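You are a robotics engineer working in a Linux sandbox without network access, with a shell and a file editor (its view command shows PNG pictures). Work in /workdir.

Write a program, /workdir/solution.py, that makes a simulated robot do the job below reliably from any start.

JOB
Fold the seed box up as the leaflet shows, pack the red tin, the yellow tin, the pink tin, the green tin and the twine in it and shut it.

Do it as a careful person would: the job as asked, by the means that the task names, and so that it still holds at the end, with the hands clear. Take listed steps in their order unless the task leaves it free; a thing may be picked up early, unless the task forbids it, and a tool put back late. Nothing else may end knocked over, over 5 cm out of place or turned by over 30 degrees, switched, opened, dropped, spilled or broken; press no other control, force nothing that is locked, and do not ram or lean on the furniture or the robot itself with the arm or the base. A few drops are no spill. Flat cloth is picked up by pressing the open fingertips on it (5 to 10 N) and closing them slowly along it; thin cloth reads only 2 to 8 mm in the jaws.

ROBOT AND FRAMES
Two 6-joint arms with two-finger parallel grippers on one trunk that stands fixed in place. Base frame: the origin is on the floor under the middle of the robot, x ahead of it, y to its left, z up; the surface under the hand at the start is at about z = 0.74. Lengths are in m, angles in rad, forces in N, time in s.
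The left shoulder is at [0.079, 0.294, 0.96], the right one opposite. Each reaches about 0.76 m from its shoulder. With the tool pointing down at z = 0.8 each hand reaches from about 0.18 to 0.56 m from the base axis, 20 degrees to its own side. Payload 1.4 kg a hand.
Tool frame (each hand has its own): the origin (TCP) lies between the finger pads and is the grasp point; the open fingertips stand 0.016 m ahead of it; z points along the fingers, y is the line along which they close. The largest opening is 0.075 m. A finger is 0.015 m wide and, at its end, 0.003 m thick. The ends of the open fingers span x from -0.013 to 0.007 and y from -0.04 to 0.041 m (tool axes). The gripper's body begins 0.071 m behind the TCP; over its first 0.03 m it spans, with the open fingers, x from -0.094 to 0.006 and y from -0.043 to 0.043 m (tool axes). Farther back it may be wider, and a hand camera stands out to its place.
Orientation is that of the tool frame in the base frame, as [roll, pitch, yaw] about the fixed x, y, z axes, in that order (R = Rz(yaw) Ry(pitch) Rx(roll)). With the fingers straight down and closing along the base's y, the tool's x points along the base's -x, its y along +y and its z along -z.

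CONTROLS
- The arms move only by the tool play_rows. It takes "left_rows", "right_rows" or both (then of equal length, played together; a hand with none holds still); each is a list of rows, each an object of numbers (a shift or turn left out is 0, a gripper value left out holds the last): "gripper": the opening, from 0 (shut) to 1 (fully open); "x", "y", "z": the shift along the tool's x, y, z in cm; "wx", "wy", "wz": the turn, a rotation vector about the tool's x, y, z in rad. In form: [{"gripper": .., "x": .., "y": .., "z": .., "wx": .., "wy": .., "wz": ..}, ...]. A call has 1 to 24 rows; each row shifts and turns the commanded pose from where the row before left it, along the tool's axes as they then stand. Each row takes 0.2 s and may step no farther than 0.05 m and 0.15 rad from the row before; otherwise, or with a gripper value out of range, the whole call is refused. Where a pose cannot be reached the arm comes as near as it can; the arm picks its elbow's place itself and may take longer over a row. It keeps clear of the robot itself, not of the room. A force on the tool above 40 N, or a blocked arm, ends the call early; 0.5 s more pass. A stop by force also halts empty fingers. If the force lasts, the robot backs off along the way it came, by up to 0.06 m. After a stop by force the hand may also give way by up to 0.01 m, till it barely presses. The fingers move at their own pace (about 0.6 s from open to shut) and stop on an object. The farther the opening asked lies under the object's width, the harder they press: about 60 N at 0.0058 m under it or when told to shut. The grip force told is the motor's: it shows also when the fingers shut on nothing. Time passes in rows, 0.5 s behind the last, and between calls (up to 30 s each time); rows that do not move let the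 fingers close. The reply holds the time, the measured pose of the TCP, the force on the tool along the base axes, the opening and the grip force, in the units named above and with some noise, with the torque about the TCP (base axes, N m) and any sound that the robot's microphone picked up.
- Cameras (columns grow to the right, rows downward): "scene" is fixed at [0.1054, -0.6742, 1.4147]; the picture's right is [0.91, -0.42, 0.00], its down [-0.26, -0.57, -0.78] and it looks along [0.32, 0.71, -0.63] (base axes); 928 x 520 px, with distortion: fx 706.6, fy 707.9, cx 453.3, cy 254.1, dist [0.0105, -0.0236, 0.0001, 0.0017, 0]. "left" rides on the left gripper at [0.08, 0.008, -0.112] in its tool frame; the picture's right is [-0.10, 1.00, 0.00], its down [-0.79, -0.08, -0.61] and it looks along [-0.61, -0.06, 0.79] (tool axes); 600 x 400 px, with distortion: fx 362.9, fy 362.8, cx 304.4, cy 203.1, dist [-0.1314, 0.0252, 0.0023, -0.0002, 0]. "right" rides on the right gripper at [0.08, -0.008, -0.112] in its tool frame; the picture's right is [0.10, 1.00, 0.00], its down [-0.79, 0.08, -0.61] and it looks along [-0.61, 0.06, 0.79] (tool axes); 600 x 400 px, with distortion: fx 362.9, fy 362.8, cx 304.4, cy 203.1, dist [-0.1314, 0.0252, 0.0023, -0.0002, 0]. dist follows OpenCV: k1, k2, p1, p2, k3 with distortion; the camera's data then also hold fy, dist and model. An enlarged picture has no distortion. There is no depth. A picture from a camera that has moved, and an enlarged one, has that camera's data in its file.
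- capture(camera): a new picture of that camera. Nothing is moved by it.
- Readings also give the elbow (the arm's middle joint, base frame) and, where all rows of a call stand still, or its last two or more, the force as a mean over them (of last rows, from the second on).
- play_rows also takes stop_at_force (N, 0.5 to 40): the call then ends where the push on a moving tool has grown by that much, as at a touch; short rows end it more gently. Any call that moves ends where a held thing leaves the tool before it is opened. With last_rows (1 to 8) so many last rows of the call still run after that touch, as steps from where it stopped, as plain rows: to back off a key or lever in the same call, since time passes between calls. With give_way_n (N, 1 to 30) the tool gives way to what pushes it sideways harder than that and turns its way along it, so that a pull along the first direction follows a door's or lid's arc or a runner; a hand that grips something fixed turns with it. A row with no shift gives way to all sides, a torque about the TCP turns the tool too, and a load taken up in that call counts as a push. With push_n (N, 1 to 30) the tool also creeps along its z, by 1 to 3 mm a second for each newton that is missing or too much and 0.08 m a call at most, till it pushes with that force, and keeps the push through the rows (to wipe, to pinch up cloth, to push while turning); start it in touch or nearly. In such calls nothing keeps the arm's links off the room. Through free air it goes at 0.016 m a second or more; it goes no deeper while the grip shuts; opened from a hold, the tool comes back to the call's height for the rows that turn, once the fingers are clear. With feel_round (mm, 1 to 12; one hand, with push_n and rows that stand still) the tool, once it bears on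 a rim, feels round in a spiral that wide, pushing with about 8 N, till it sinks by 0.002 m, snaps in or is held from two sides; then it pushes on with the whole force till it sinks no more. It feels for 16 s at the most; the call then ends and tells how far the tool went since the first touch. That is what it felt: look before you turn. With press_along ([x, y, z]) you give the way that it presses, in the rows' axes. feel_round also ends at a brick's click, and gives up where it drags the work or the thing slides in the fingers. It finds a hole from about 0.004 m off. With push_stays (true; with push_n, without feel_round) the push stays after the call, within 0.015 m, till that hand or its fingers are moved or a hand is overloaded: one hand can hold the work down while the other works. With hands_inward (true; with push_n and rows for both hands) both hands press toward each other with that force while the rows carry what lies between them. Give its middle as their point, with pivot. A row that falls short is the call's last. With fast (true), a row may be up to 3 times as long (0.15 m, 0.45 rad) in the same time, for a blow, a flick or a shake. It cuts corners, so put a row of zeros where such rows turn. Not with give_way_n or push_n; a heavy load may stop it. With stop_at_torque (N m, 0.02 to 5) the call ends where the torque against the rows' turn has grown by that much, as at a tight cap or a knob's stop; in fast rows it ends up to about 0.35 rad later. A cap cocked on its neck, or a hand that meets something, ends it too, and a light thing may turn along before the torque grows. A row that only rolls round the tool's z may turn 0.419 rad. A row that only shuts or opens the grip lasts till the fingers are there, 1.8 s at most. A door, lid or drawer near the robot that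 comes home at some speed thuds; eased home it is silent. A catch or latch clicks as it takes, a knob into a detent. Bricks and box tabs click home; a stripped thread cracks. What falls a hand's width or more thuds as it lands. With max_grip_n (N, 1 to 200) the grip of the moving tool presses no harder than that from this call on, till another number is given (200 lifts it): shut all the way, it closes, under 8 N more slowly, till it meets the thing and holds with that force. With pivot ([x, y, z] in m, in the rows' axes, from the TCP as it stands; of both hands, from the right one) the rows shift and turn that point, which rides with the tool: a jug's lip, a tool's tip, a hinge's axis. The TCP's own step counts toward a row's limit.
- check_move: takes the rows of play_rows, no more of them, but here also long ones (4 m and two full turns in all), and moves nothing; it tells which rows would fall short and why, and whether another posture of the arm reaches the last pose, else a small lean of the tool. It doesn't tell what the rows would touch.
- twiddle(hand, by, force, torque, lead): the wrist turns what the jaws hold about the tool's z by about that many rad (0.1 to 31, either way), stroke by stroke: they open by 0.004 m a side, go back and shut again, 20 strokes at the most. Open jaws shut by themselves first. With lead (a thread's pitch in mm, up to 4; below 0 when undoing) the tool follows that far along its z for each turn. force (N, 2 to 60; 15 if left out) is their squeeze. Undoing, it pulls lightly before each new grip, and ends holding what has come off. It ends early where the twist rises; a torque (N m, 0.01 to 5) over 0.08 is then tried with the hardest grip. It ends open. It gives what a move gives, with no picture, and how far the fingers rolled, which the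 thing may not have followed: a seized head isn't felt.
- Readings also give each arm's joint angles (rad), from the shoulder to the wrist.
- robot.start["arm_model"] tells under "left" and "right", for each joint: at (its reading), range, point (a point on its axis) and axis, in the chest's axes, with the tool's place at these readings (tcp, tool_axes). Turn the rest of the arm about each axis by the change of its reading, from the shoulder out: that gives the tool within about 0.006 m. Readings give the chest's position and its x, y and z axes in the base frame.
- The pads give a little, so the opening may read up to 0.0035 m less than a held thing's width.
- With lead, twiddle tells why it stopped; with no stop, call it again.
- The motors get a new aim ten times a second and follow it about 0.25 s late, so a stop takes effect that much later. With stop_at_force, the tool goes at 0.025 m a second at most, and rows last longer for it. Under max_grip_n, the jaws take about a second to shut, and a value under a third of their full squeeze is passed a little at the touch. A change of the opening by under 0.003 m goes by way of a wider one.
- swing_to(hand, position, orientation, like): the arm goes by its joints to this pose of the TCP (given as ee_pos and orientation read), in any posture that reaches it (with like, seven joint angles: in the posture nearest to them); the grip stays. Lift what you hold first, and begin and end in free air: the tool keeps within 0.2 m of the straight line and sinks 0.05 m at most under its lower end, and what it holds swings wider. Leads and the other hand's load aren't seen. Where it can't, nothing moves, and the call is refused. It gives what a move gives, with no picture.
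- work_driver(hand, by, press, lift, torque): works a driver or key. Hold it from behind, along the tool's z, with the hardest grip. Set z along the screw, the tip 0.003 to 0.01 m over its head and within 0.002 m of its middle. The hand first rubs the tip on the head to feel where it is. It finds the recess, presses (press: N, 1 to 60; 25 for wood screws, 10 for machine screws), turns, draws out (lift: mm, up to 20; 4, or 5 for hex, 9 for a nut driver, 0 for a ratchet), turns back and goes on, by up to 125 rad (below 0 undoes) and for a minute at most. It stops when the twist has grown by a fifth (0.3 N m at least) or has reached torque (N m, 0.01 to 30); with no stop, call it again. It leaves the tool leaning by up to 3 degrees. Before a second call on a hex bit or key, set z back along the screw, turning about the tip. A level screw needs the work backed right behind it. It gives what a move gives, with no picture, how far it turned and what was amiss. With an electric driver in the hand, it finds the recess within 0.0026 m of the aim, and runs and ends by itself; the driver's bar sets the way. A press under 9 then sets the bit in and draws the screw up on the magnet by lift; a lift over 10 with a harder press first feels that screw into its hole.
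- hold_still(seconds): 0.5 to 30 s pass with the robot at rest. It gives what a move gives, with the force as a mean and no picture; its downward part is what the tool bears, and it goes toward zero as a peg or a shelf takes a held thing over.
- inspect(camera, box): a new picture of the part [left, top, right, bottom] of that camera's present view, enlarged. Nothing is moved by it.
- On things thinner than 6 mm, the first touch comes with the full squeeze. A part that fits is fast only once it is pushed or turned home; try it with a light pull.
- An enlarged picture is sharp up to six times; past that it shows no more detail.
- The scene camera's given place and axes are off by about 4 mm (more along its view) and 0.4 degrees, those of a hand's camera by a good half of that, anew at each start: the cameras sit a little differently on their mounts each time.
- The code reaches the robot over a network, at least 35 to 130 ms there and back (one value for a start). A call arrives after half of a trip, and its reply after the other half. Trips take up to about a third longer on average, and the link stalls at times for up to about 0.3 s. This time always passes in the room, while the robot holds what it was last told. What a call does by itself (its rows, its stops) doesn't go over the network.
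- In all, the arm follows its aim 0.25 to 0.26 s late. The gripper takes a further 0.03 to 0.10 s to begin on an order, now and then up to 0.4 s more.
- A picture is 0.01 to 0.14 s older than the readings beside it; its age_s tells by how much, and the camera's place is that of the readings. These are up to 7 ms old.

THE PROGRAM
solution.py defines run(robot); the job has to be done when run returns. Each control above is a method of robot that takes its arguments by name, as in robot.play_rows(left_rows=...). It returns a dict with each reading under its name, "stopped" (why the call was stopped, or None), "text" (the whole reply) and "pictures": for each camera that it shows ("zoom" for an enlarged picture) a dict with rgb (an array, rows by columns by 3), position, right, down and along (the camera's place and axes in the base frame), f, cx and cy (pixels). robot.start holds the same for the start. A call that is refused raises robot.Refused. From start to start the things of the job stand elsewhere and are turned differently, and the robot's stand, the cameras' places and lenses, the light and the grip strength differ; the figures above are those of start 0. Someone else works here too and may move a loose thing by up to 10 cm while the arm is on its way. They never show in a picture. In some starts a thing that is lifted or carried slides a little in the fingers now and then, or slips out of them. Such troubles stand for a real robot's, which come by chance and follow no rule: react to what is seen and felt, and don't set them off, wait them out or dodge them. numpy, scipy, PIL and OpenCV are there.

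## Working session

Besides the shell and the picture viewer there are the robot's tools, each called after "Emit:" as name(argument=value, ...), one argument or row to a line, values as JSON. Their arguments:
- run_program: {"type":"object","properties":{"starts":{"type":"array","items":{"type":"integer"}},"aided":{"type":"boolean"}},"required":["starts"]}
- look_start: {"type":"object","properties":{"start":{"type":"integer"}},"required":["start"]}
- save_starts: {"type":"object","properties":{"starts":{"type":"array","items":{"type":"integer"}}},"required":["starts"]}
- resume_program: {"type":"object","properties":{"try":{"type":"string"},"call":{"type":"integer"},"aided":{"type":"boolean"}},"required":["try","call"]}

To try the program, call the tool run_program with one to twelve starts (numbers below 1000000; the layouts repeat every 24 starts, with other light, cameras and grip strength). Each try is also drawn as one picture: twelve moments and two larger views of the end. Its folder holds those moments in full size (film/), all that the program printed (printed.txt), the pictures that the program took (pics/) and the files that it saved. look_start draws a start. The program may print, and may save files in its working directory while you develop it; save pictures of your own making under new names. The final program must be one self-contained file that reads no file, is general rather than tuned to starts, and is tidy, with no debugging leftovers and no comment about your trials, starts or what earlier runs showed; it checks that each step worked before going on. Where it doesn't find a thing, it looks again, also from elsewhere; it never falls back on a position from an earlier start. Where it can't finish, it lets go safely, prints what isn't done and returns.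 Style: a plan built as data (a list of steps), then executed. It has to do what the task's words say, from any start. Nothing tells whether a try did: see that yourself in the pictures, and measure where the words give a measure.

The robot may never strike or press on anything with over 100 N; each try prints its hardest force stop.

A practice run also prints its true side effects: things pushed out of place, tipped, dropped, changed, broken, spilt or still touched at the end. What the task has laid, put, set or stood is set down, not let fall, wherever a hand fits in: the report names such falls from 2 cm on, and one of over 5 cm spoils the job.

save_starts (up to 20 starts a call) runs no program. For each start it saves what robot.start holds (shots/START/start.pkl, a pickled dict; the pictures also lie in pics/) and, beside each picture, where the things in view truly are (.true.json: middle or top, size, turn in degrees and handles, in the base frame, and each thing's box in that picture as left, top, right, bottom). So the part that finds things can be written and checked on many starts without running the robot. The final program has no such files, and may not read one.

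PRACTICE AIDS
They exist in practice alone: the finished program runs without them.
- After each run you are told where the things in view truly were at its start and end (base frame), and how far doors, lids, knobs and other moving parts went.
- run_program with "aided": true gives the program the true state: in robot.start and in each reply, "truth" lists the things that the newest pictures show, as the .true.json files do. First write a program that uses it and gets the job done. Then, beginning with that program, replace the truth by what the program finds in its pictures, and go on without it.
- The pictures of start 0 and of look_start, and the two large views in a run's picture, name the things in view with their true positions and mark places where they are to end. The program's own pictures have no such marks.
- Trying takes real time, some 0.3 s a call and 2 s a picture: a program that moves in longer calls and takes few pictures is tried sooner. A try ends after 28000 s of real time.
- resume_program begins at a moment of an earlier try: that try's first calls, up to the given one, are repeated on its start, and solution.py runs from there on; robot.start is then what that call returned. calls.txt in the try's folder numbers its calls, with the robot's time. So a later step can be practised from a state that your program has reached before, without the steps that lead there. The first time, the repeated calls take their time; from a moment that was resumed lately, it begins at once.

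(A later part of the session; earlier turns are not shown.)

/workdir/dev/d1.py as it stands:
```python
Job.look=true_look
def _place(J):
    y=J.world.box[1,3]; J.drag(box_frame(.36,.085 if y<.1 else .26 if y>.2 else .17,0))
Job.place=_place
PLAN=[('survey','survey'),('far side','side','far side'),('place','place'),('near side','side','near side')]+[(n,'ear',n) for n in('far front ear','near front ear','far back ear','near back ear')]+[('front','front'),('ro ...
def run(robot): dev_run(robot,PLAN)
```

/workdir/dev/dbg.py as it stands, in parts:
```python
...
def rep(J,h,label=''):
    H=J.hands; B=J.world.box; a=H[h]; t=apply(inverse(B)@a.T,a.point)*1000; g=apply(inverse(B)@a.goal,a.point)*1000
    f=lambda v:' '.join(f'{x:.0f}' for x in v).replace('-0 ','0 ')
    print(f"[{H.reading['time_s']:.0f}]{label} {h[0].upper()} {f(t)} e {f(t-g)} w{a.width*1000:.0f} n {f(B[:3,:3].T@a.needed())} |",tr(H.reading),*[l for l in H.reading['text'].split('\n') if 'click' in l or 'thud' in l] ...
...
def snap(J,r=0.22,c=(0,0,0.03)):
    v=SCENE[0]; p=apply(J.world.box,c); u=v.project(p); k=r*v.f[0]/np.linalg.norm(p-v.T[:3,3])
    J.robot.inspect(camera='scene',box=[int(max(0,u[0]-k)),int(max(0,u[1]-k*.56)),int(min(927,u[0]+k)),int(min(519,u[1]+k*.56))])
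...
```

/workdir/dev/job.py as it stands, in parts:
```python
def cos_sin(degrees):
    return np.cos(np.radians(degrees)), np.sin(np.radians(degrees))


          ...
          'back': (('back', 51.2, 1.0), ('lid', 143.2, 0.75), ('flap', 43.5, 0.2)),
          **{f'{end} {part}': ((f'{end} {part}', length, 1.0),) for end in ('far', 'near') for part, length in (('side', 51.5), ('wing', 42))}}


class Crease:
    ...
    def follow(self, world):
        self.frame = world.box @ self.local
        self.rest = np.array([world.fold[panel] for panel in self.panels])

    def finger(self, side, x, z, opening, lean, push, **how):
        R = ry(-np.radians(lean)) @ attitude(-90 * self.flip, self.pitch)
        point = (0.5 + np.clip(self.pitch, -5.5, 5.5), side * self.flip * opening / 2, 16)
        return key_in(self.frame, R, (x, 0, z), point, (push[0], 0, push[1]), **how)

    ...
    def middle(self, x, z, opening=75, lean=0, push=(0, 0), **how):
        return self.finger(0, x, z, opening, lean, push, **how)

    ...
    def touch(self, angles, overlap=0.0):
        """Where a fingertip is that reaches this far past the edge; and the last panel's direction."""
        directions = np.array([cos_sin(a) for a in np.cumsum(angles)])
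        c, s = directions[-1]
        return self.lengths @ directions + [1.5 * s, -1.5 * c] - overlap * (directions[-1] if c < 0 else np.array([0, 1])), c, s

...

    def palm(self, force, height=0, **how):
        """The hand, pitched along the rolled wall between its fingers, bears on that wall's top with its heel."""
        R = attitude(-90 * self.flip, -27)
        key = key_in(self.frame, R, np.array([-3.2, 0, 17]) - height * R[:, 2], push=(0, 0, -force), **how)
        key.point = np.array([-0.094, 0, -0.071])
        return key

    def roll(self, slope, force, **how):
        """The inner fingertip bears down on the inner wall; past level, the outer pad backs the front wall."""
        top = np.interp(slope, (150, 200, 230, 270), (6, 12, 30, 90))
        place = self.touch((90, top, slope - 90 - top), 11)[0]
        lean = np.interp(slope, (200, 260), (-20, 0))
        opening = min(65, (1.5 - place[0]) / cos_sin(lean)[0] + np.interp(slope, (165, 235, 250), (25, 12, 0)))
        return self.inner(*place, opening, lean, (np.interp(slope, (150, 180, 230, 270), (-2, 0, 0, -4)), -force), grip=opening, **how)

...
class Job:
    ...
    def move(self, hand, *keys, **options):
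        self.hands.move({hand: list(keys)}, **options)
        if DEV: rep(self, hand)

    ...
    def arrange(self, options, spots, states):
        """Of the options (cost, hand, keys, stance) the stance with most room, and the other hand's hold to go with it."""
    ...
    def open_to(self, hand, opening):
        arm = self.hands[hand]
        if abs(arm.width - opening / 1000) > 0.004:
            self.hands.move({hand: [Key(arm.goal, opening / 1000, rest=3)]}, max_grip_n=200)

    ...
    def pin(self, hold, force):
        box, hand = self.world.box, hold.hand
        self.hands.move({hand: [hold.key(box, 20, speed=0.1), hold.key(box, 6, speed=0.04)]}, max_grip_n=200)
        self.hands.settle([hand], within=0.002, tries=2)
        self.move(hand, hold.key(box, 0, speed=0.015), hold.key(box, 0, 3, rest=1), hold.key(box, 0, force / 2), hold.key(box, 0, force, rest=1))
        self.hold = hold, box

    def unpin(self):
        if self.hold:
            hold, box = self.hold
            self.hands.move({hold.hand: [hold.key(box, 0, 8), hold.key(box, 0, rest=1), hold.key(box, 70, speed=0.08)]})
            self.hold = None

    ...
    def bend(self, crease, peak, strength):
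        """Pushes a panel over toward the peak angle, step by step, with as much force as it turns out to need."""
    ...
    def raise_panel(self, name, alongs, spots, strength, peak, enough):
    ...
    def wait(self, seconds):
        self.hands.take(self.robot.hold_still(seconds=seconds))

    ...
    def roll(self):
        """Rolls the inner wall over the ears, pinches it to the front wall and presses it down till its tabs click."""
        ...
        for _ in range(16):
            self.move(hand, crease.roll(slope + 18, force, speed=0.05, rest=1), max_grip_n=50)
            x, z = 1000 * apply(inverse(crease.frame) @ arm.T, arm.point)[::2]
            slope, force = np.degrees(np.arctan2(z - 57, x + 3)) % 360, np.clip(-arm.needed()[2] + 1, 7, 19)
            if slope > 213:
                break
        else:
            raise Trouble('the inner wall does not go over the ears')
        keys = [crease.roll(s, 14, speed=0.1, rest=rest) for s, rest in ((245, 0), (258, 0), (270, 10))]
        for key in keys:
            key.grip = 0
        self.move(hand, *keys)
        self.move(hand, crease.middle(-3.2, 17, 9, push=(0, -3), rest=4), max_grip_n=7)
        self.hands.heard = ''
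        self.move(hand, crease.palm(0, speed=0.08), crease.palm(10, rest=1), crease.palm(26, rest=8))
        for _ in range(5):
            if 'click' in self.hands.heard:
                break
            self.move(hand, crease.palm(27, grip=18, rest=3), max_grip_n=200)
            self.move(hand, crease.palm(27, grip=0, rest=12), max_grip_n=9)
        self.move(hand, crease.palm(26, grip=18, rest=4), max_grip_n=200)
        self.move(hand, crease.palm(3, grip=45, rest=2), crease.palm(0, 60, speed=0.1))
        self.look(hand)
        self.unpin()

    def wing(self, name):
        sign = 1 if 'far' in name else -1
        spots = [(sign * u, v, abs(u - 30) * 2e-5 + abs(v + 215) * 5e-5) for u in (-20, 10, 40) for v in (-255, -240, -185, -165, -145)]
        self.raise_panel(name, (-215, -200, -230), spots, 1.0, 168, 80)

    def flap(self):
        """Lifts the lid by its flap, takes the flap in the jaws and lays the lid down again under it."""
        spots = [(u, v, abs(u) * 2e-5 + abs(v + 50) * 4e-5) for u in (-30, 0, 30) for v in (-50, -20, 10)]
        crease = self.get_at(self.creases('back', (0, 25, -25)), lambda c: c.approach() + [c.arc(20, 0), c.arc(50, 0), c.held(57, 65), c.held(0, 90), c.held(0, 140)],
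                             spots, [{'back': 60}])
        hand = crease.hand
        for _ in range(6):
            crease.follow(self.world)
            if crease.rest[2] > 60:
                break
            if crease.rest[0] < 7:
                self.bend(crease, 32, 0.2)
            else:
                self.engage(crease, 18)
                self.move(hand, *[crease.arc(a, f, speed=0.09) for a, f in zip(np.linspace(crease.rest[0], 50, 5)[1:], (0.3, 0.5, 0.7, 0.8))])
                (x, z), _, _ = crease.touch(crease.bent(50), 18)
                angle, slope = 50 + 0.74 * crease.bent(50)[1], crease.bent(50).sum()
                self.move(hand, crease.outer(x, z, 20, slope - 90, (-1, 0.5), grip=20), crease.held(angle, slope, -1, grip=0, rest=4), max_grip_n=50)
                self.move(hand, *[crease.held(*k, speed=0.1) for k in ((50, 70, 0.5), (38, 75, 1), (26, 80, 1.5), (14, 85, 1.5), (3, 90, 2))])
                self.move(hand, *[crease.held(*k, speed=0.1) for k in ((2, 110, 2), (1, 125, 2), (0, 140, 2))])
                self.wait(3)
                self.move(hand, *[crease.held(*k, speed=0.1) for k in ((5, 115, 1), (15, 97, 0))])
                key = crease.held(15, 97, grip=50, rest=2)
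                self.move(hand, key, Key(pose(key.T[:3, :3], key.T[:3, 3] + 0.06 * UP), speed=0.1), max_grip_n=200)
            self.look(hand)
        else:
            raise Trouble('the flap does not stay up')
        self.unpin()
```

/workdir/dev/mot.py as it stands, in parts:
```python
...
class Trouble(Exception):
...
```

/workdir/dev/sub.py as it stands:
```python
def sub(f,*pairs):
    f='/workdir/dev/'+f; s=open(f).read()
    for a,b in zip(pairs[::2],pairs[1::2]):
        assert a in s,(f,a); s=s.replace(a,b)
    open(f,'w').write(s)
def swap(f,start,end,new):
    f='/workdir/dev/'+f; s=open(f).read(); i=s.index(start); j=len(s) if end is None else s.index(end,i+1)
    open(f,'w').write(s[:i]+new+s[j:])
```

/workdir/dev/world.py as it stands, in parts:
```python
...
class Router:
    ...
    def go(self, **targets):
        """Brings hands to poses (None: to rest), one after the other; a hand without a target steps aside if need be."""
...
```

View /workdir/start0/pics/000_scene.png

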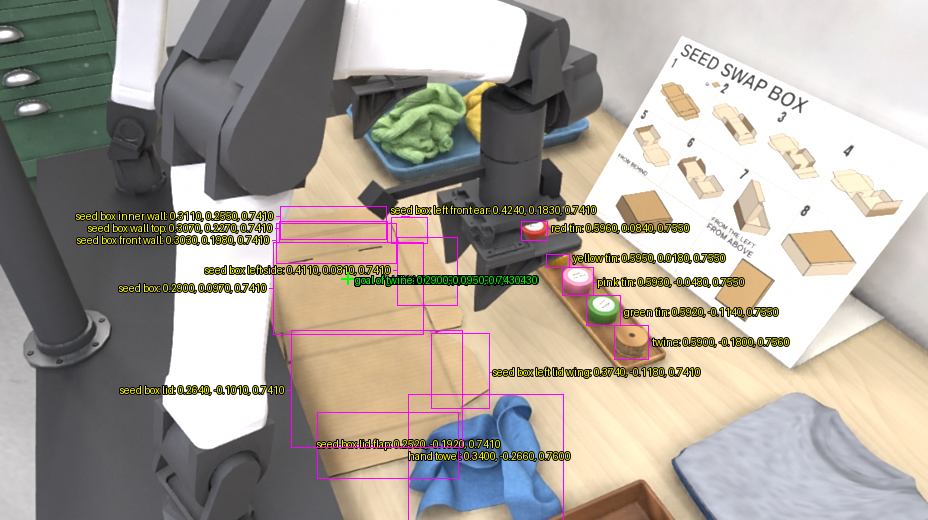

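View /workdir/runs/040_start5/film.png

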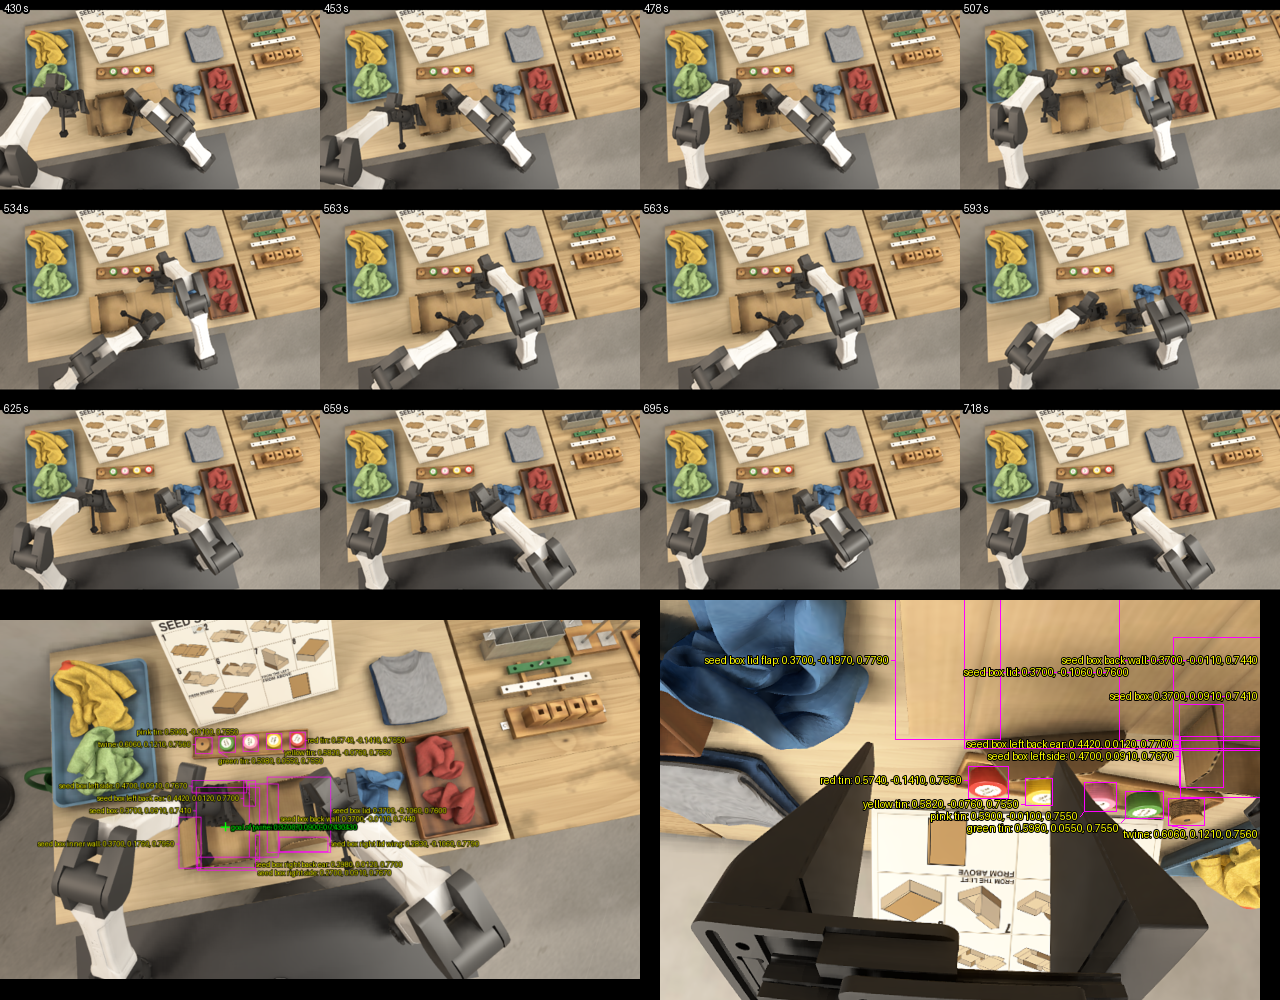

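```bash
cd /workdir; for r in 037 038; do echo; A=1 N=60 dev/lg $r 5 | sed -n '/== 9/,/-- call/p' | tail -22; done; A=1 N=60 dev/lg 040 5 | sed -n '/== 9/,/-- call/p' | tail -20
```

```text
== 9 probe
[432] R 0 -53 -1 e 0 -2 -2 w0 n 0 0 -8 | box 364 84 1 inner=34 NBE=78 FBE=78 NS=75 FS=75 front=50 FFE=78
[434] L -55 131 81 e 0 0 -1 w65 n 0 0 0 | NFE=77
[449] L -55 63 23 e 0 -6 10 w17 n 0 -4 -21 | NFE=90 inner=118 top=43 front=90 NS=86 FS=86
-- call 264 t 450 cpu 0

== 9 roll
arrange 0.0152 {'name': 'front', 'along': -55, 'hand': 'left', 'flip': 1, 'pitch': 0, 'overlap': 12, 'length': 107.4} [0, -50] [ 0.   7.4 -6.7]
look box 364 84 1 NBE=78 inner=34 FBE=78 NFE=77 front=50 NS=75
[446] R 3 -53 1 e 3 -3 -1 w0 n 0 1 -10 | FS=75
[447] L -56 133 80 e -1 1 -1 w65 n 0 0 1 | 
[449] L -58 44 72 e -3 0 -5 w65 n 0 0 -1 | NFE=96 top=6 inner=59 front=92
[450] L -58 43 66 e -3 5 1 w65 n 0 -3 -9 | inner=66 NS=76
[451] L -58 42 62 e -3 6 3 w65 n 0 -4 -15 | NFE=97 inner=73 FS=77
[452] L -58 43 57 e -3 6 4 w65 n 0 -4 -22 | inner=80 NS=78
[453] L -58 42 54 e -3 4 7 w62 n 0 -5 -26 | top=9 inner=82 FS=78
[454] L -58 42 53 e -3 3 9 w60 n 0 -5 -27 | top=10 NS=79
[456] L -58 42 50 e -3 3 8 w58 n 0 -4 -26 | inner=88 NS=80 FS=80
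[457] L -58 42 45 e -3 2 7 w56 n 0 -3 -25 | NFE=95 top=9 inner=97 NS=81 FS=81
[458] L -59 38 26 e -4 -5 -8 w52 n 1 5 -11 | NFE=90 inner=114 front=90 top=14 NS=83 FS=83
[462] L -58 68 13 e -3 0 0 w8 n 0 -4 -14 | box 364 85 1 inner=123 top=56 NS=88 FS=88
[463] L -58 75 14 e -3 1 -3 w9 n 0 0 -0 | inner=121 top=58
[467] L 65 74 54 e -4 0 2 w10 n 1 0 -28 | box 367 86 0 inner=92 top=89 NS=89 FS=89 heard: click, click
[469] L 64 76 54 e -4 3 2 w18 n 1 -1 -28 | box 367 87 0 top=90 inner=89
[471] L 97 73 102 e 2 0 -3 w44 n -1 0 1 | box 367 86 0 FFE=90
look 
-- call 277 t 474 cpu 1
[456] L -57 42 50 e -2 2 9 w58 n 0 -4 -27 | inner=87
[457] L -57 42 46 e -2 1 7 w56 n 0 -3 -25 | NFE=96 inner=95 NS=81 FS=81
[458] L -59 36 24 e -4 -6 -11 w53 n 1 6 -8 | box 364 85 1 NFE=90 inner=112 front=90 top=13 NS=83 FS=83
[462] L -56 63 6 e -1 -6 -7 w27 n 0 -2 -8 | box 364 87 0 inner=119 top=37 NS=86 FS=86
[463] L -57 72 6 e -2 -2 -11 w22 n 0 1 6 | inner=122 top=41
[467] L 67 73 55 e -2 -1 3 w15 n 1 0 -28 | box 371 89 -1 inner=119 top=49 NS=88 FS=88
[468] L 66 73 54 e -2 0 2 w18 n 1 0 -28 | inner=104 top=59
[471] L 66 73 54 e -2 -1 2 w17 n 1 0 -28 | inner=101 top=66
[473] L 67 74 54 e -2 0 3 w19 n 1 0 -28 | inner=82 top=83 NS=89 FS=89
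[476] L 66 73 54 e -2 -1 2 w17 n 1 0 -28 | 
[478] L 66 73 54 e -2 0 2 w19 n 1 0 -28 | 
[481] L 66 73 53 e -2 0 1 w17 n 1 0 -28 | 
[483] L 66 74 54 e -2 0 2 w19 n 1 0 -28 | 
[486] L 66 73 54 e -3 -1 2 w18 n 1 0 -28 | 
[487] L 66 74 54 e -3 0 2 w18 n 1 0 -28 | 
[491] L 66 73 54 e -3 0 2 w17 n 1 0 -28 | 
[492] L 66 73 54 e -3 0 3 w18 n 1 0 -28 | 
[494] L 95 73 102 e -1 -1 -3 w45 n 0 0 1 | box 372 89 -1 inner=67 top=45 NFE=82 front=52 NS=84 FFE=82
look 
-- call 287 t 497 cpu 1
```

```bash
cd /workdir/dev; cat > /tmp/e.py <<'EOF'
import sys; sys.path.insert(0,'/workdir/dev')
from sub import *
swap('job.py',"        keys = [crease.roll(s, 14,","    def wing(",'''        keys = [crease.roll(s, force, speed=0.1, rest=rest) for s, force, rest in ((245, 11, 0), (258, 5, 0), (270, 0, 8))]
        for key in keys:
            key.grip = 0
        self.move(hand, *keys)
        self.hands.heard = ''
        for attempt in range(8):
            for _ in range(4):
                if arm.width < 0.0115 and not attempt:
                    break
                opening = 1000 * arm.width + 7
                self.move(hand, crease.middle(1.5 - opening / 2, 21, opening, push=(0, 3), grip=opening, rest=2), max_grip_n=200)
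                self.move(hand, crease.middle(-3.2, 19, 9, grip=0, rest=7), max_grip_n=50)
                attempt = 0
            self.move(hand, crease.middle(-3.2, 17, 9, push=(0, -3), rest=4), max_grip_n=8)
            self.move(hand, crease.palm(0, speed=0.08), crease.palm(10, rest=1), crease.palm(26, rest=8))
            if 'click' not in self.hands.heard:
                self.move(hand, *[crease.palm(28, sway=sway, rest=2) for sway in (4, -4, 4, -4, 0)])
            if 'click' in self.hands.heard:
                break
            self.move(hand, crease.palm(0, rest=1), crease.middle(-3.2, 17, 9, speed=0.08))
        else:
            raise Trouble('the tabs do not click into their slots')
        self.move(hand, crease.palm(26, grip=18, rest=4), max_grip_n=200)
        self.move(hand, crease.palm(3, grip=45, rest=2), crease.palm(0, 60, speed=0.1))
        self.look(hand)
        self.unpin()

''')
sub('job.py',"def palm(self, force, height=0, **how):","def palm(self, force, height=0, sway=0, **how):",
 "push=(0, 0, -force), **how)\n        key.point","push=(sway, 0, -force), **how)\n        key.point",
 "self.bend(crease, 32, 0.2)","self.bend(crease, 45, 0.25)",
 "for part, length in (('side', 51.5), ('wing', 42))}}","for part, length in (('side', 51.5), ('wing', 42))}}\nSTRIPS['flap'] = (('flap', 43.5, 1.0),)")
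open('/workdir/dev/job.py','a').write('''
    def crease_flap(self):
        spots = [(u, v, abs(u) * 2e-5 + abs(v + 170) * 5e-5) for u in (-30, 0, 30) for v in (-185, -165, -145)]
        self.world.fold.update(back=0, lid=0)
        self.raise_panel('flap', (0, 25, -25), spots, 1.3, 168, 92)

    def close(self):
        def push(c, back, lid, d, lean, force=(0, 0), off=0, **how):
            n = np.array(cos_sin(back + lid - 90))
            place = 51.2 * np.array(cos_sin(back)) + d * np.array(cos_sin(back + lid)) + (1.5 + off) * n
            return c.finger(0, *place, 0, -lean, force, grip=0, **how) if not off else c.finger(0, *place, 0, -lean, force, grip=0, **how)

        def keys(c):
            a, b = c.rest[:2]
            return [push(c, a, b, 185, 20, off=25), push(c, a, b, 135, 25, off=22), push(c, 50, 45, 130, 35, off=4), push(c, 80, 25, 30, 35), push(c, 90, 90, 25, 30)]
        spots = [(u, v, abs(u) * 2e-5 + abs(v - 30) * 4e-5) for u in (0,) for v in (20, 35)]
        self.unpin()
        creases = self.creases('back', (0, 25, -25))
        c, hold = self.arrange([(cost, c.hand, keys(c), c) for cost, c in creases], spots, [{'back': 90, 'lid': 35}])
        hand = c.hand
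        self.open_to(hold.hand, 0)
        self.open_to(hand, 0)
        self.router.go(**{hold.hand: hold.key(self.world.box, 70).T, hand: keys(c)[0].T})
        self.look(hand)
        self.pin(hold, 12)
        c.follow(self.world)
        a, b = c.rest[:2]
        self.move(hand, *keys(c)[:2])
        for s in np.linspace(0, 1, 5):
            self.move(hand, push(c, a + s * (52 - a), b + s * (45 - b), 132, 25 + 10 * s, off=4, speed=0.08))
        for k in ((56, 42, 100, 35, (-1.5, 0)), (62, 38, 70, 35, (-2, 0)), (70, 33, 45, 35, (-2.5, 0)), (80, 30, 28, 35, (-3.5, -0.5)), (90, 33, 25, 35, (-4.5, -2))):
            self.move(hand, push(c, *k, off=2, speed=0.06, rest=1))
        snap(self)
        self.move(hand, push(c, 90, 36, 25, 35, (-4.5, -4), rest=1))
        self.unpin()
        self.router.go(**{hold.hand: None})
        for k in ((90, 45, 25, 35, (-4.5, -5)), (90, 55, 25, 33, (-4.5, -6)), (90, 65, 25, 32, (-4.5, -7)), (90, 75, 25, 31, (-4.5, -8)), (90, 83, 25, 30, (-4.5, -10)),
                  (90, 90, 25, 30, (-4.5, -12)), (90, 90, 25, 30, (-4.5, -18)), (90, 90, 25, 30, (-4.5, -24))):
            self.move(hand, push(c, *k, speed=0.06, rest=3))
        snap(self)
        self.wait(3)
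        self.move(hand, push(c, 90, 90, 25, 30, (-2, -5), rest=1), push(c, 90, 90, 25, 30, rest=1))
        self.move(hand, push(c, 90, 90, 25, 30, off=60, speed=0.06))
        self.wait(3)
        rep(self, hand)
        snap(self)
''')
sub('d1.py',"('flap','flap')]","('flap','flap'),('crease flap','crease_flap'),('close','close')]")
EOF
python3 /tmp/e.py; ./mk d1; cat fake.py fakehook.py
```

```text
import sys; sys.path.insert(0,'/workdir/dev')
import dv, numpy as np
from dv import *
class Fake:
    """Moves exactly as told; for catching slips of the pen and poses out of reach."""
    Refused=type('Refused',(Exception,),{})
    def __init__(s,i):
        s.start=dv.start(i); s.start['truth']=list(dv.truth(i).values()); s.r=dict(s.start); s.n=0
        s.T={h:pose(Rot.from_euler('xyz',s.r[h+'_orientation']).as_matrix(),s.r[h+'_ee_pos']) for h in HANDS}
    def play_rows(s,**k):
        s.r=dict(s.r); s.n+=1
        for h in HANDS:
            for row in k.get(h+'_rows',[]):
                s.T[h]=s.T[h]@pose(from_rotvec([row.get(a,0) for a in('wx','wy','wz')]),[row.get(a,0)/100 for a in 'xyz'])
                if 'gripper' in row: s.r[h+'_gripper_width']=max(row['gripper']*.075,0.055 if k.get('max_grip_n')==4 else 0)
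            s.r[h+'_ee_pos']=s.T[h][:3,3].tolist(); s.r[h+'_orientation']=Rot.from_matrix(s.T[h][:3,:3]).as_euler('xyz').tolist()
        s.r['time_s']+=0.6+0.2*max(len(k.get(h+'_rows',[])) for h in HANDS); return s.r
    def hold_still(s,seconds): return s.r
    def capture(s,camera): return s.r
    def inspect(s,camera,box): return dict(pictures={'zoom':s.start['pictures'][camera]})
if __name__=='__main__':
    os.makedirs('/tmp/f',exist_ok=True); os.chdir('/tmp/f'); os.system('rm -f *.pkl'); g={}; exec(compile(open('/workdir/solution.py').read(),'solution.py','exec'),g)
    g['keep']=lambda *a:None; g['rep']=lambda *a:None; g['pickle']=type('P',(),{'dump':lambda *a:None})
    def survey(J): J.world.box=g['true_box'](J.hands.reading)
    g['Job'].survey=survey
    exec(open('/workdir/dev/fakehook.py').read(),g)
    for i in sys.argv[1:]:
        f=Fake(int(i)); g['print']('#### start',i); g['run'](f)
    os.system('cat log.txt')
def _look(J,hand,*a,**k): pass
Job.look=_look
def _wrap(step,after):
    f=getattr(Job,step)
    def g(J,*a): r=f(J,*a); after(J,*a); return r
    setattr(Job,step,g)
def _name(c): return [k for k,p in PANELS.items() if np.allclose(np.cross(UP,p[2]),c.local[:3,0]) and abs((p[1]-c.local[:3,3])@c.local[:3,0])<1e-6 and not k.endswith(' ear')][0]
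def _set(J,**k): J.world.fold.update(k)
_wrap('lift_edge',lambda J,c,*a:_set(J,**{c.name:10}))
_wrap('bend',lambda J,c,*a:_set(J,**{c.name:79 if c.name!='front' else 30}))
_wrap('engage',lambda J,c,*a:a and _set(J,inner=42))
_wrap('ear',lambda J,n:_set(J,**{n:77}))
_wrap('front',lambda J:_set(J,front=90,top=90,inner=90,**{k:90 for k in('far side','near side','far front ear','near front ear')}))
```

Emit:
resume_program(
  try="030_start5",
  call=251,
  aided=true,
)

```text
start 5: the program ran to its end; ended at 472 s after 25 calls; force stops 1, the hardest at 48 N; side effects: swap box front is still touched; swap box roll is still touched; swap box lid is still touched; swap box right front ear is still touched; swap box inner is still touched; picture: runs/041_start5/film.png
truly, at the start (base frame, m): seed box middle [0.358, 0.067, 0.741], turned 172.0 degrees; red tin middle [0.574, -0.141, 0.755], turned 143.0 degrees; seed box inside top [0.357, 0.065, 0.743], turned 172.0 degrees; yellow tin middle [0.582, -0.076, 0.755], turned 160.0 degrees; pink tin middle [0.59, -0.01, 0.755], turned 177.0 degrees; green tin middle [0.598, 0.055, 0.755], turned -166.0 degrees; twine middle [0.606, 0.121, 0.756], turned 83.0 degrees; seed box front wall middle [0.371, 0.168, 0.741], turned to -0.0 degrees (shut 90.0, open 0.0); seed box wall top middle [0.375, 0.197, 0.741], turned to -0.0 degrees (shut 90.0, open 0.0); seed box inner wall middle [0.379, 0.225, 0.741], turned to -0.0 degrees (shut 90.0, open 0.0); seed box right front ear middle [0.25, 0.185, 0.741], turned to -0.0 degrees (shut 90.0, open 0.0); red sock middle [0.314, -0.519, 0.767]; seed box left front ear middle [0.492, 0.153, 0.741], turned to -0.0 degrees (shut 90.0, open 0.0); seed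 box right side middle [0.237, 0.083, 0.741], turned to 0.0 degrees (shut 90.0, open 0.0); dark wooden tray middle [0.378, -0.515, 0.76], turned -90.0 degrees; seed box left side middle [0.479, 0.051, 0.741], turned to 0.0 degrees (shut 90.0, open 0.0)
truly, at the end (base frame, m): seed box middle [0.371, 0.089, 0.774], turned 180.0 degrees; red tin middle [0.574, -0.141, 0.755], turned 143.0 degrees; seed box inside top [0.372, 0.088, 0.775], turned 180.0 degrees; yellow tin middle [0.582, -0.076, 0.755], turned 160.0 degrees; pink tin middle [0.59, -0.01, 0.755], turned 177.0 degrees; green tin middle [0.598, 0.055, 0.755], turned -166.0 degrees; twine middle [0.606, 0.121, 0.756], turned 83.0 degrees; seed box right front ear middle [0.312, 0.163, 0.829], turned to 89.6 degrees (shut 90.0, open 0.0); seed box left back ear middle [0.45, 0.009, 0.778], turned to 77.1 degrees (shut 90.0, open 0.0); seed box wall top middle [0.39, 0.166, 0.825], turned to 0.4 degrees (shut 90.0, open 0.0); seed box front wall middle [0.38, 0.166, 0.798], turned to 90.0 degrees (shut 90.0, open 0.0); seed box back wall middle [0.371, -0.013, 0.776], turned to 4.4 degrees (shut 90.0, open 0.0); seed box inner wall middle [0.399, 0.16, 0.851], turned to 14.1 degrees (shut 90.0, open 0.0); seed box left side middle [0.475, 0.088, 0.764], turned to 79.4 degrees (shut 90.0, open 0.0); seed box right side middle [0.283, 0.09, 0.832], turned to 76.1 degrees (shut 90.0, open 0.0); seed box right back ear middle [0.31, 0.01, 0.829], turned to 77.3 degrees (shut 90.0, open 0.0)
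truly, parts that move: seed box front wall turns from 90 (shut) to 0 (open) degrees: -0 at the start, -0 to 91.9 on the way, 90 at the end; seed box wall top turns from 90 (shut) to 0 (open) degrees: -0 at the start, -2.3 to 22.5 on the way, 0.4 at the end; seed box inner wall turns from 90 (shut) to 0 (open) degrees: -0 at the start, -0 to 120.9 on the way, 14.1 at the end; seed box right front ear turns from 90 (shut) to 0 (open) degrees: -0 at the start, -0 to 97.6 on the way, 89.6 at the end; seed box left front ear turns from 90 (shut) to 0 (open) degrees: -0 at the start, -0 to 78.1 on the way, 78.1 at the end; seed box right side turns from 90 (shut) to 0 (open) degrees: 0 at the start, 0 to 85.1 on the way, 76.1 at the end; seed box left side turns from 90 (shut) to 0 (open) degrees: 0 at the start, 0 to 85.1 on the way, 79.4 at the end; seed box back wall turns from 90 (shut) to 0 (open) degrees: 0.2 at the start, 0 to 4.5 on the way, 4.4 at the end
```

```bash
cd /workdir; A=1 dev/lg 041 5; tail -30 runs/041_start5/calls.txt | cut -c1-220
```

```text
## 5
resume /workdir/runs/030_start5/ck_9_431.5.pkl 431.1
== 9 roll
arrange 0.0152 {'name': 'front', 'along': -55, 'hand': 'left', 'flip': 1, 'pitch': 0, 'overlap': 12, 'length': 107.4} [0, -50] [ 0.   7.4 -6.7]
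look box 364 84 1 NBE=78 inner=34 FBE=78 NFE=77 front=50 NS=75
[445] R 2 -52 1 e 2 -2 -1 w0 n 0 1 -10 | FS=75
[446] L -57 133 81 e -2 0 -1 w65 n 0 0 1 | 
[449] L -58 44 72 e -3 0 -5 w65 n 0 0 -0 | NFE=96 top=7 inner=60 front=92
[450] L -58 43 66 e -3 5 1 w65 n 0 -3 -10 | inner=66
[451] L -58 43 62 e -3 6 3 w65 n 0 -4 -16 | NFE=97 inner=72 NS=76 FS=76
[452] L -58 43 57 e -3 6 4 w66 n 0 -4 -22 | inner=79
[453] L -58 43 54 e -3 5 7 w62 n 0 -5 -26 | top=9 inner=82 NS=78 FS=78
[454] L -58 43 52 e -3 4 9 w59 n 0 -5 -27 | top=11 inner=84 NS=79 FS=79
[455] L -58 43 50 e -3 3 9 w58 n 0 -5 -27 | inner=87
[457] L -58 43 47 e -3 2 8 w56 n 0 -4 -26 | NFE=96 top=10 inner=95 NS=81 FS=81
[458] L -61 36 24 e -6 -6 -11 w54 n 1 7 -8 | box 364 86 1 NFE=90 inner=110 front=90 top=13 NS=82 FS=82
[461] L -59 61 12 e -4 -8 -1 w36 n 1 -2 1 | box 364 89 0 inner=121 top=22 NS=85 FS=85
[463] L -57 60 20 e -2 3 -1 w48 n 0 0 3 | box 364 89 0 tilt 3 back=3 inner=110 front=84 top=2 NS=84 FS=84
[465] L -56 66 15 e -1 -7 -4 w48 n 0 2 4 | box 364 91 0 back=0 inner=112 top=0
[466] L -59 57 21 e -4 7 0 w55 n 0 -1 2 | box 364 90 0 tilt 2 back=2 front=86 NS=82 inner=66 top=6 FS=81
[469] L -58 75 29 e -3 2 10 w5 n 0 -1 -8 | box 365 85 1 back=0 top=-2 front=90 inner=11 NS=76 FS=79
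[470] L -58 76 29 e -3 2 12 w6 n 0 -1 -12 | 
TROUBLE stopped in row 8 (left hand): the force on the tool passed its limit at 48 N (the readings are from after the stop); the commanded pose is now the measured one | box 371 89 0 tilt 20 top=0 bac
247 427.1 s hold_still
248 428.6 s play_rows
249 430.4 s play_rows
250 430.4 s capture
251 431.1 s hold_still
252 433.3 s play_rows
253 435.3 s play_rows
254 439.3 s play_rows
255 440.7 s play_rows
256 440.8 s capture
257 442.4 s play_rows
258 443.1 s play_rows
259 445.3 s play_rows
260 446.5 s play_rows
261 448.9 s play_rows
262 450.0 s play_rows
263 451.0 s play_rows
264 452.0 s play_rows
265 453.0 s play_rows
266 454.4 s play_rows
267 455.4 s play_rows
268 456.9 s play_rows
269 457.9 s play_rows
270 461.4 s play_rows
271 463.0 s play_rows
272 465.2 s play_rows
273 466.4 s play_rows
274 468.6 s play_rows
275 470.1 s play_rows
276 472.2 s play_rows
```

View /workdir/runs/041_start5/film.png

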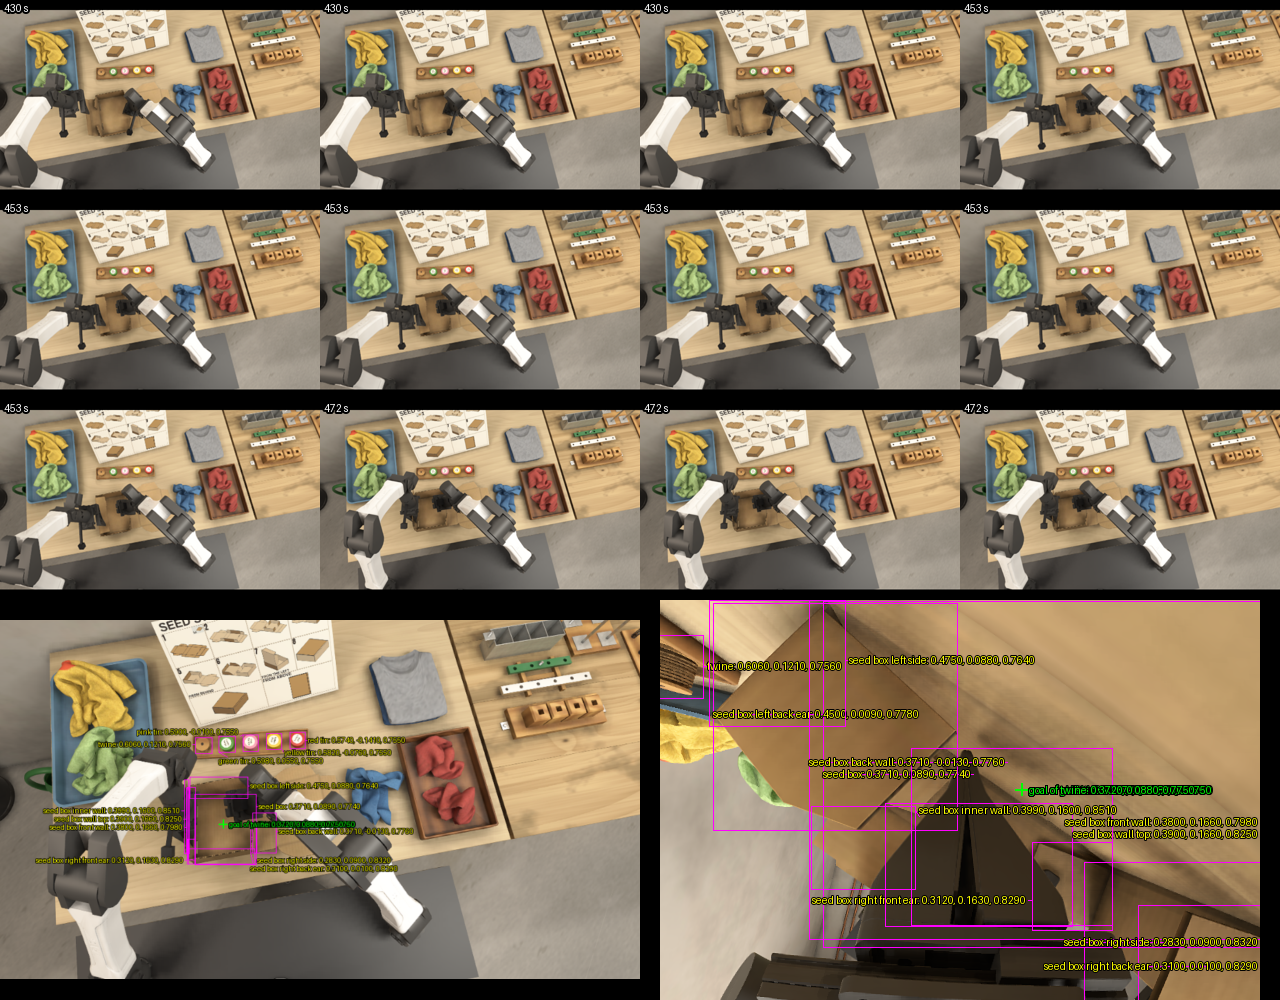

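```bash
cd /workdir; N=200 dev/lg 024 5 | grep -E "==|NS=|FS=" | cut -c1-150 | head -70; N=200 dev/lg 030 5 | grep -E "==|NS=|FS=" | cut -c1-150 | head -30
```

```text
== 1 far side
[116] L 89 27 -0 e -1 2 -2 w53 n 0 0 -5 | box 358 67 -7 FS=4
[125] L 140 25 16 e -3 -1 -3 w75 n -6 0 3 | box 358 68 -7 FS=23
[126] L 132 25 28 e -3 0 -2 w75 n -5 0 2 | FS=40
[128] L 154 24 73 e -2 -2 -4 w75 n 0 1 1 | FS=12
[136] L 135 25 18 e -5 0 0 w75 n -5 0 1 | FS=36
[137] L 127 26 27 e -3 1 -1 w75 n -5 0 1 | FS=49
[138] L 113 26 36 e -2 1 -0 w75 n -4 0 0 | FS=69
[139] L 96 27 40 e -3 2 0 w75 n -4 0 -2 | FS=88
[140] L 89 27 39 e 3 2 1 w75 n -3 0 -2 | box 357 68 -7 FS=98
[140] L 83 27 38 e 4 2 2 w75 n -3 -1 -3 | FS=106
[141] L 77 27 35 e 3 2 2 w75 n -3 -1 -4 | FS=114
[142] L 68 28 28 e -1 3 -0 w75 n -2 -1 -4 | FS=132
[153] L 126 25 76 e 2 0 -1 w75 n 0 0 0 | FS=78
== 2 place
[174] L 96 2 30 e -1 2 0 w3 n 0 0 -0 | box 355 68 -7 FS=90
[177] L 97 -1 83 e 1 -1 -1 w40 n 0 0 1 | FS=78
== 3 near side
[207] R -88 -25 2 e -1 0 0 w55 n 0 0 -5 | NS=12
[209] R -160 -26 45 e 0 -1 -0 w75 n 0 0 0 | NS=9
[216] R -138 -27 15 e 3 -2 -4 w75 n 6 0 4 | box 362 83 1 NS=26
[217] R -132 -28 24 e 0 -3 -5 w75 n 5 0 4 | box 363 83 1 NS=38
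[218] R -118 -27 36 e 2 -2 -0 w75 n 6 0 2 | NS=59
[219] R -93 -27 44 e 12 -2 3 w75 n 4 1 -2 | NS=90
[220] R -79 -26 41 e 4 -1 1 w74 n 3 0 -3 | NS=109
[221] R -68 -26 34 e 3 -1 1 w74 n 2 0 -4 | NS=128
[222] R -68 -25 27 e -3 0 -1 w75 n 2 0 -3 | NS=135
[233] R -121 -26 74 e 1 -1 -3 w74 n 0 0 1 | NS=80 NBE=-1 NFE=-1
== 4 far front ear
[258] L 75 44 35 e 1 1 -0 w3 n 0 0 0 | box 362 84 2 FFE=138 FS=80
[266] L 68 80 83 e 0 0 -4 w30 n 0 0 1 | FFE=78 FS=78
== 5 near front ear
[292] L -73 46 35 e 1 3 -0 w2 n 0 -1 0 | box 364 85 1 NFE=137 NS=82
[300] L -66 81 87 e 2 0 1 w30 n 0 0 -1 | NFE=78 NS=80
== 6 far back ear
[325] L 74 -48 33 e 4 -5 2 w2 n 0 1 -0 | box 366 84 1 tilt 3 FBE=138 FS=86 back=3
[330] L 60 -84 34 e 4 -4 2 w2 n 0 0 -0 | box 366 84 1 FBE=80 back=-0 FS=85
[332] L 56 -81 80 e 0 -1 -1 w30 n 0 0 0 | FBE=78 FS=78
== 7 near back ear
[356] L -76 -45 33 e -3 -2 -2 w3 n 0 1 1 | box 364 83 2 NBE=137 NS=82
[364] L -69 -82 84 e -1 -2 -2 w30 n 0 0 1 | NBE=78 NS=80
== 8 front
== 8 front
look box 364 83 1 NBE=78 FBE=78 NFE=77 FFE=78 NS=81
[408] L 0 129 88 e 0 -2 -1 w36 n 0 -2 1 | front=51 NFE=79 NS=79
[419] L 2 124 74 e 2 -5 3 w2 n 0 -1 0 | inner=7 top=8 front=52 NS=78
[424] L 0 55 83 e 0 1 -2 w2 n 0 -5 0 | inner=24 top=1 front=94 FFE=107 NFE=107 NS=75
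[430] L 4 123 129 e 4 2 4 w65 n 0 -1 -2 | FS=75 front=50 FFE=78
== 9 roll
[439] L -1 41 60 e -1 4 3 w55 n 0 -2 -12 | inner=75 NS=77
[441] L -1 40 54 e -1 2 7 w43 n 0 -2 -20 | inner=83 NS=79
[443] L -1 40 50 e -1 1 8 w42 n 0 -2 -23 | inner=88 NS=80
[446] L -1 44 35 e -1 3 -2 w38 n 0 0 -17 | inner=111 top=12 front=90 FFE=90 NFE=90 NS=82
[447] L -1 50 29 e -1 1 2 w30 n 0 -1 -19 | inner=114 top=23 NS=84
[449] L 0 59 24 e 0 0 7 w20 n 0 -3 -22 | inner=117 top=39 NS=86
TROUBLE stopped in row 2 (left hand): the held thing left the tool; the commanded pose is now the  | box 362 87 1 inner=120 top=52 NS=88
look box 362 89 1 inner=68 top=25 front=52 FFE=79 NFE=80 NS=81
[461] L -2 43 69 e -2 -2 -7 w65 n 0 0 0 | box 362 72 1 inner=74 front=58 FFE=80 NS=79
[463] L -1 32 60 e -1 -5 4 w54 n 0 1 -6 | front=68 FFE=96 NFE=94 FS=79
[465] L -1 33 55 e -1 -5 7 w44 n 0 0 -11 | front=74 FFE=104 NFE=102 FS=80
[466] L -1 32 52 e -1 -6 6 w44 n 0 1 -12 | inner=82 front=76 FFE=106 NFE=103 FS=84
[468] L -1 27 47 e -1 -11 3 w44 n 0 3 -11 | inner=86 top=23 front=83 FFE=116 NFE=113 FS=89
[469] L 0 30 44 e 0 -10 4 w41 n 0 2 -11 | inner=90 top=27 front=80 FFE=110 NFE=88 FS=92
[480] L -2 66 100 e -2 -8 -0 w32 n 0 2 1 | box 359 99 2 tilt 14 top=12 inner=105 front=83 back=1 NS=85
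```

```bash
cd /workdir/dev; cat > /tmp/e.py <<'EOF'
import sys; sys.path.insert(0,'/workdir/dev')
from sub import *
swap('job.py',"        keys = [crease.roll(s, force,","        else:\n            raise Trouble('the tabs",'''        keys = [crease.roll(s, 14, speed=0.1, rest=rest) for s, rest in ((245, 0), (258, 0), (270, 10))]
        for key in keys:
            key.grip = 0
        self.move(hand, *keys)
        self.hands.heard = ''
        self.move(hand, crease.middle(1.5 - 500 * arm.width, 17, 9, push=(0, -5), rest=4), max_grip_n=8)
        for _ in range(8):
            self.move(hand, crease.palm(4, speed=0.08), crease.palm(10, rest=1), crease.palm(26, rest=8))
            if 'click' not in self.hands.heard:
                self.move(hand, *[crease.palm(28, sway=sway, rest=2) for sway in (4, -4, 4, -4, 0)])
            if 'click' in self.hands.heard:
                break
            self.move(hand, crease.palm(12, rest=1), crease.palm(4, rest=5), max_grip_n=50)
            self.move(hand, crease.palm(4, rest=3), max_grip_n=9)
''')
sub('job.py',"place = self.touch((90, top, slope - 90 - top), 11)[0]\n","place = self.touch((90, top, slope - 90 - top), 11)[0] + [np.interp(slope, (170, 200, 215, 245), (0, 9, 8, 0)), 0]\n")
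EOF
python3 /tmp/e.py; ./mk d1
```

```text
(no output)
```

Emit:
resume_program(
  try="030_start5",
  call=251,
  aided=true,
)

```text
start 5: the program ran to its end; ended at 789 s after 231 calls; force stops 0; side effects: swap box is still touched; picture: runs/042_start5/film.png
truly, at the start (base frame, m): seed box middle [0.358, 0.067, 0.741], turned 172.0 degrees; red tin middle [0.574, -0.141, 0.755], turned 143.0 degrees; seed box inside top [0.357, 0.065, 0.743], turned 172.0 degrees; yellow tin middle [0.582, -0.076, 0.755], turned 160.0 degrees; pink tin middle [0.59, -0.01, 0.755], turned 177.0 degrees; green tin middle [0.598, 0.055, 0.755], turned -166.0 degrees; twine middle [0.606, 0.121, 0.756], turned 83.0 degrees; seed box front wall middle [0.371, 0.168, 0.741], turned to -0.0 degrees (shut 90.0, open 0.0); seed box wall top middle [0.375, 0.197, 0.741], turned to -0.0 degrees (shut 90.0, open 0.0); seed box inner wall middle [0.379, 0.225, 0.741], turned to -0.0 degrees (shut 90.0, open 0.0); seed box right front ear middle [0.25, 0.185, 0.741], turned to -0.0 degrees (shut 90.0, open 0.0); red sock middle [0.314, -0.519, 0.767]; seed box left front ear middle [0.492, 0.153, 0.741], turned to -0.0 degrees (shut 90.0, open 0.0); seed box right side middle [0.237, 0.083, 0.741], turned to 0.0 degrees (shut 90.0, open 0.0); dark wooden tray middle [0.378, -0.515, 0.76], turned -90.0 degrees; seed box left side middle [0.479, 0.051, 0.741], turned to 0.0 degrees (shut 90.0, open 0.0)
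truly, at the end (base frame, m): seed box middle [0.365, 0.086, 0.741], turned -179.0 degrees; red tin middle [0.574, -0.141, 0.755], turned 143.0 degrees; seed box inside top [0.365, 0.084, 0.743], turned -179.0 degrees; yellow tin middle [0.582, -0.076, 0.755], turned 160.0 degrees; pink tin middle [0.59, -0.01, 0.755], turned 177.0 degrees; green tin middle [0.598, 0.055, 0.755], turned -166.0 degrees; twine middle [0.606, 0.121, 0.756], turned 83.0 degrees; seed box inner wall middle [0.364, 0.155, 0.768], turned to 92.1 degrees (shut 90.0, open 0.0); seed box left side middle [0.462, 0.087, 0.767], turned to 89.0 degrees (shut 90.0, open 0.0); seed box front wall middle [0.364, 0.163, 0.767], turned to 89.4 degrees (shut 90.0, open 0.0); seed box wall top middle [0.364, 0.159, 0.793], turned to 87.1 degrees (shut 90.0, open 0.0); seed box left back ear middle [0.436, 0.007, 0.767], turned to 77.5 degrees (shut 90.0, open 0.0); seed box right front ear middle [0.297, 0.158, 0.767], turned to 89.6 degrees (shut 90.0, open 0.0); seed box back wall middle [0.367, -0.017, 0.741], turned to 0.0 degrees (shut 90.0, open 0.0); seed box right side middle [0.269, 0.084, 0.767], turned to 89.0 degrees (shut 90.0, open 0.0); seed box right back ear middle [0.298, 0.005, 0.767], turned to 77.7 degrees (shut 90.0, open 0.0)
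truly, parts that move: seed box front wall turns from 90 (shut) to 0 (open) degrees: -0 at the start, -0 to 91.8 on the way, 89.4 at the end; seed box wall top turns from 90 (shut) to 0 (open) degrees: -0 at the start, -0 to 88.8 on the way, 87.1 at the end; seed box inner wall turns from 90 (shut) to 0 (open) degrees: -0 at the start, -0 to 122.7 on the way, 92.1 at the end; seed box right front ear turns from 90 (shut) to 0 (open) degrees: -0 at the start, -0 to 96.8 on the way, 89.6 at the end; seed box left front ear turns from 90 (shut) to 0 (open) degrees: -0 at the start, -0 to 89.6 on the way, 89.6 at the end; seed box right side turns from 90 (shut) to 0 (open) degrees: 0 at the start, 0 to 89.2 on the way, 89 at the end; seed box left side turns from 90 (shut) to 0 (open) degrees: 0 at the start, 0 to 89.2 on the way, 89 at the end; seed box back wall turns from 90 (shut) to 0 (open) degrees: 0.2 at the start, -0.1 to 0.2 on the way, 0 at the end
```

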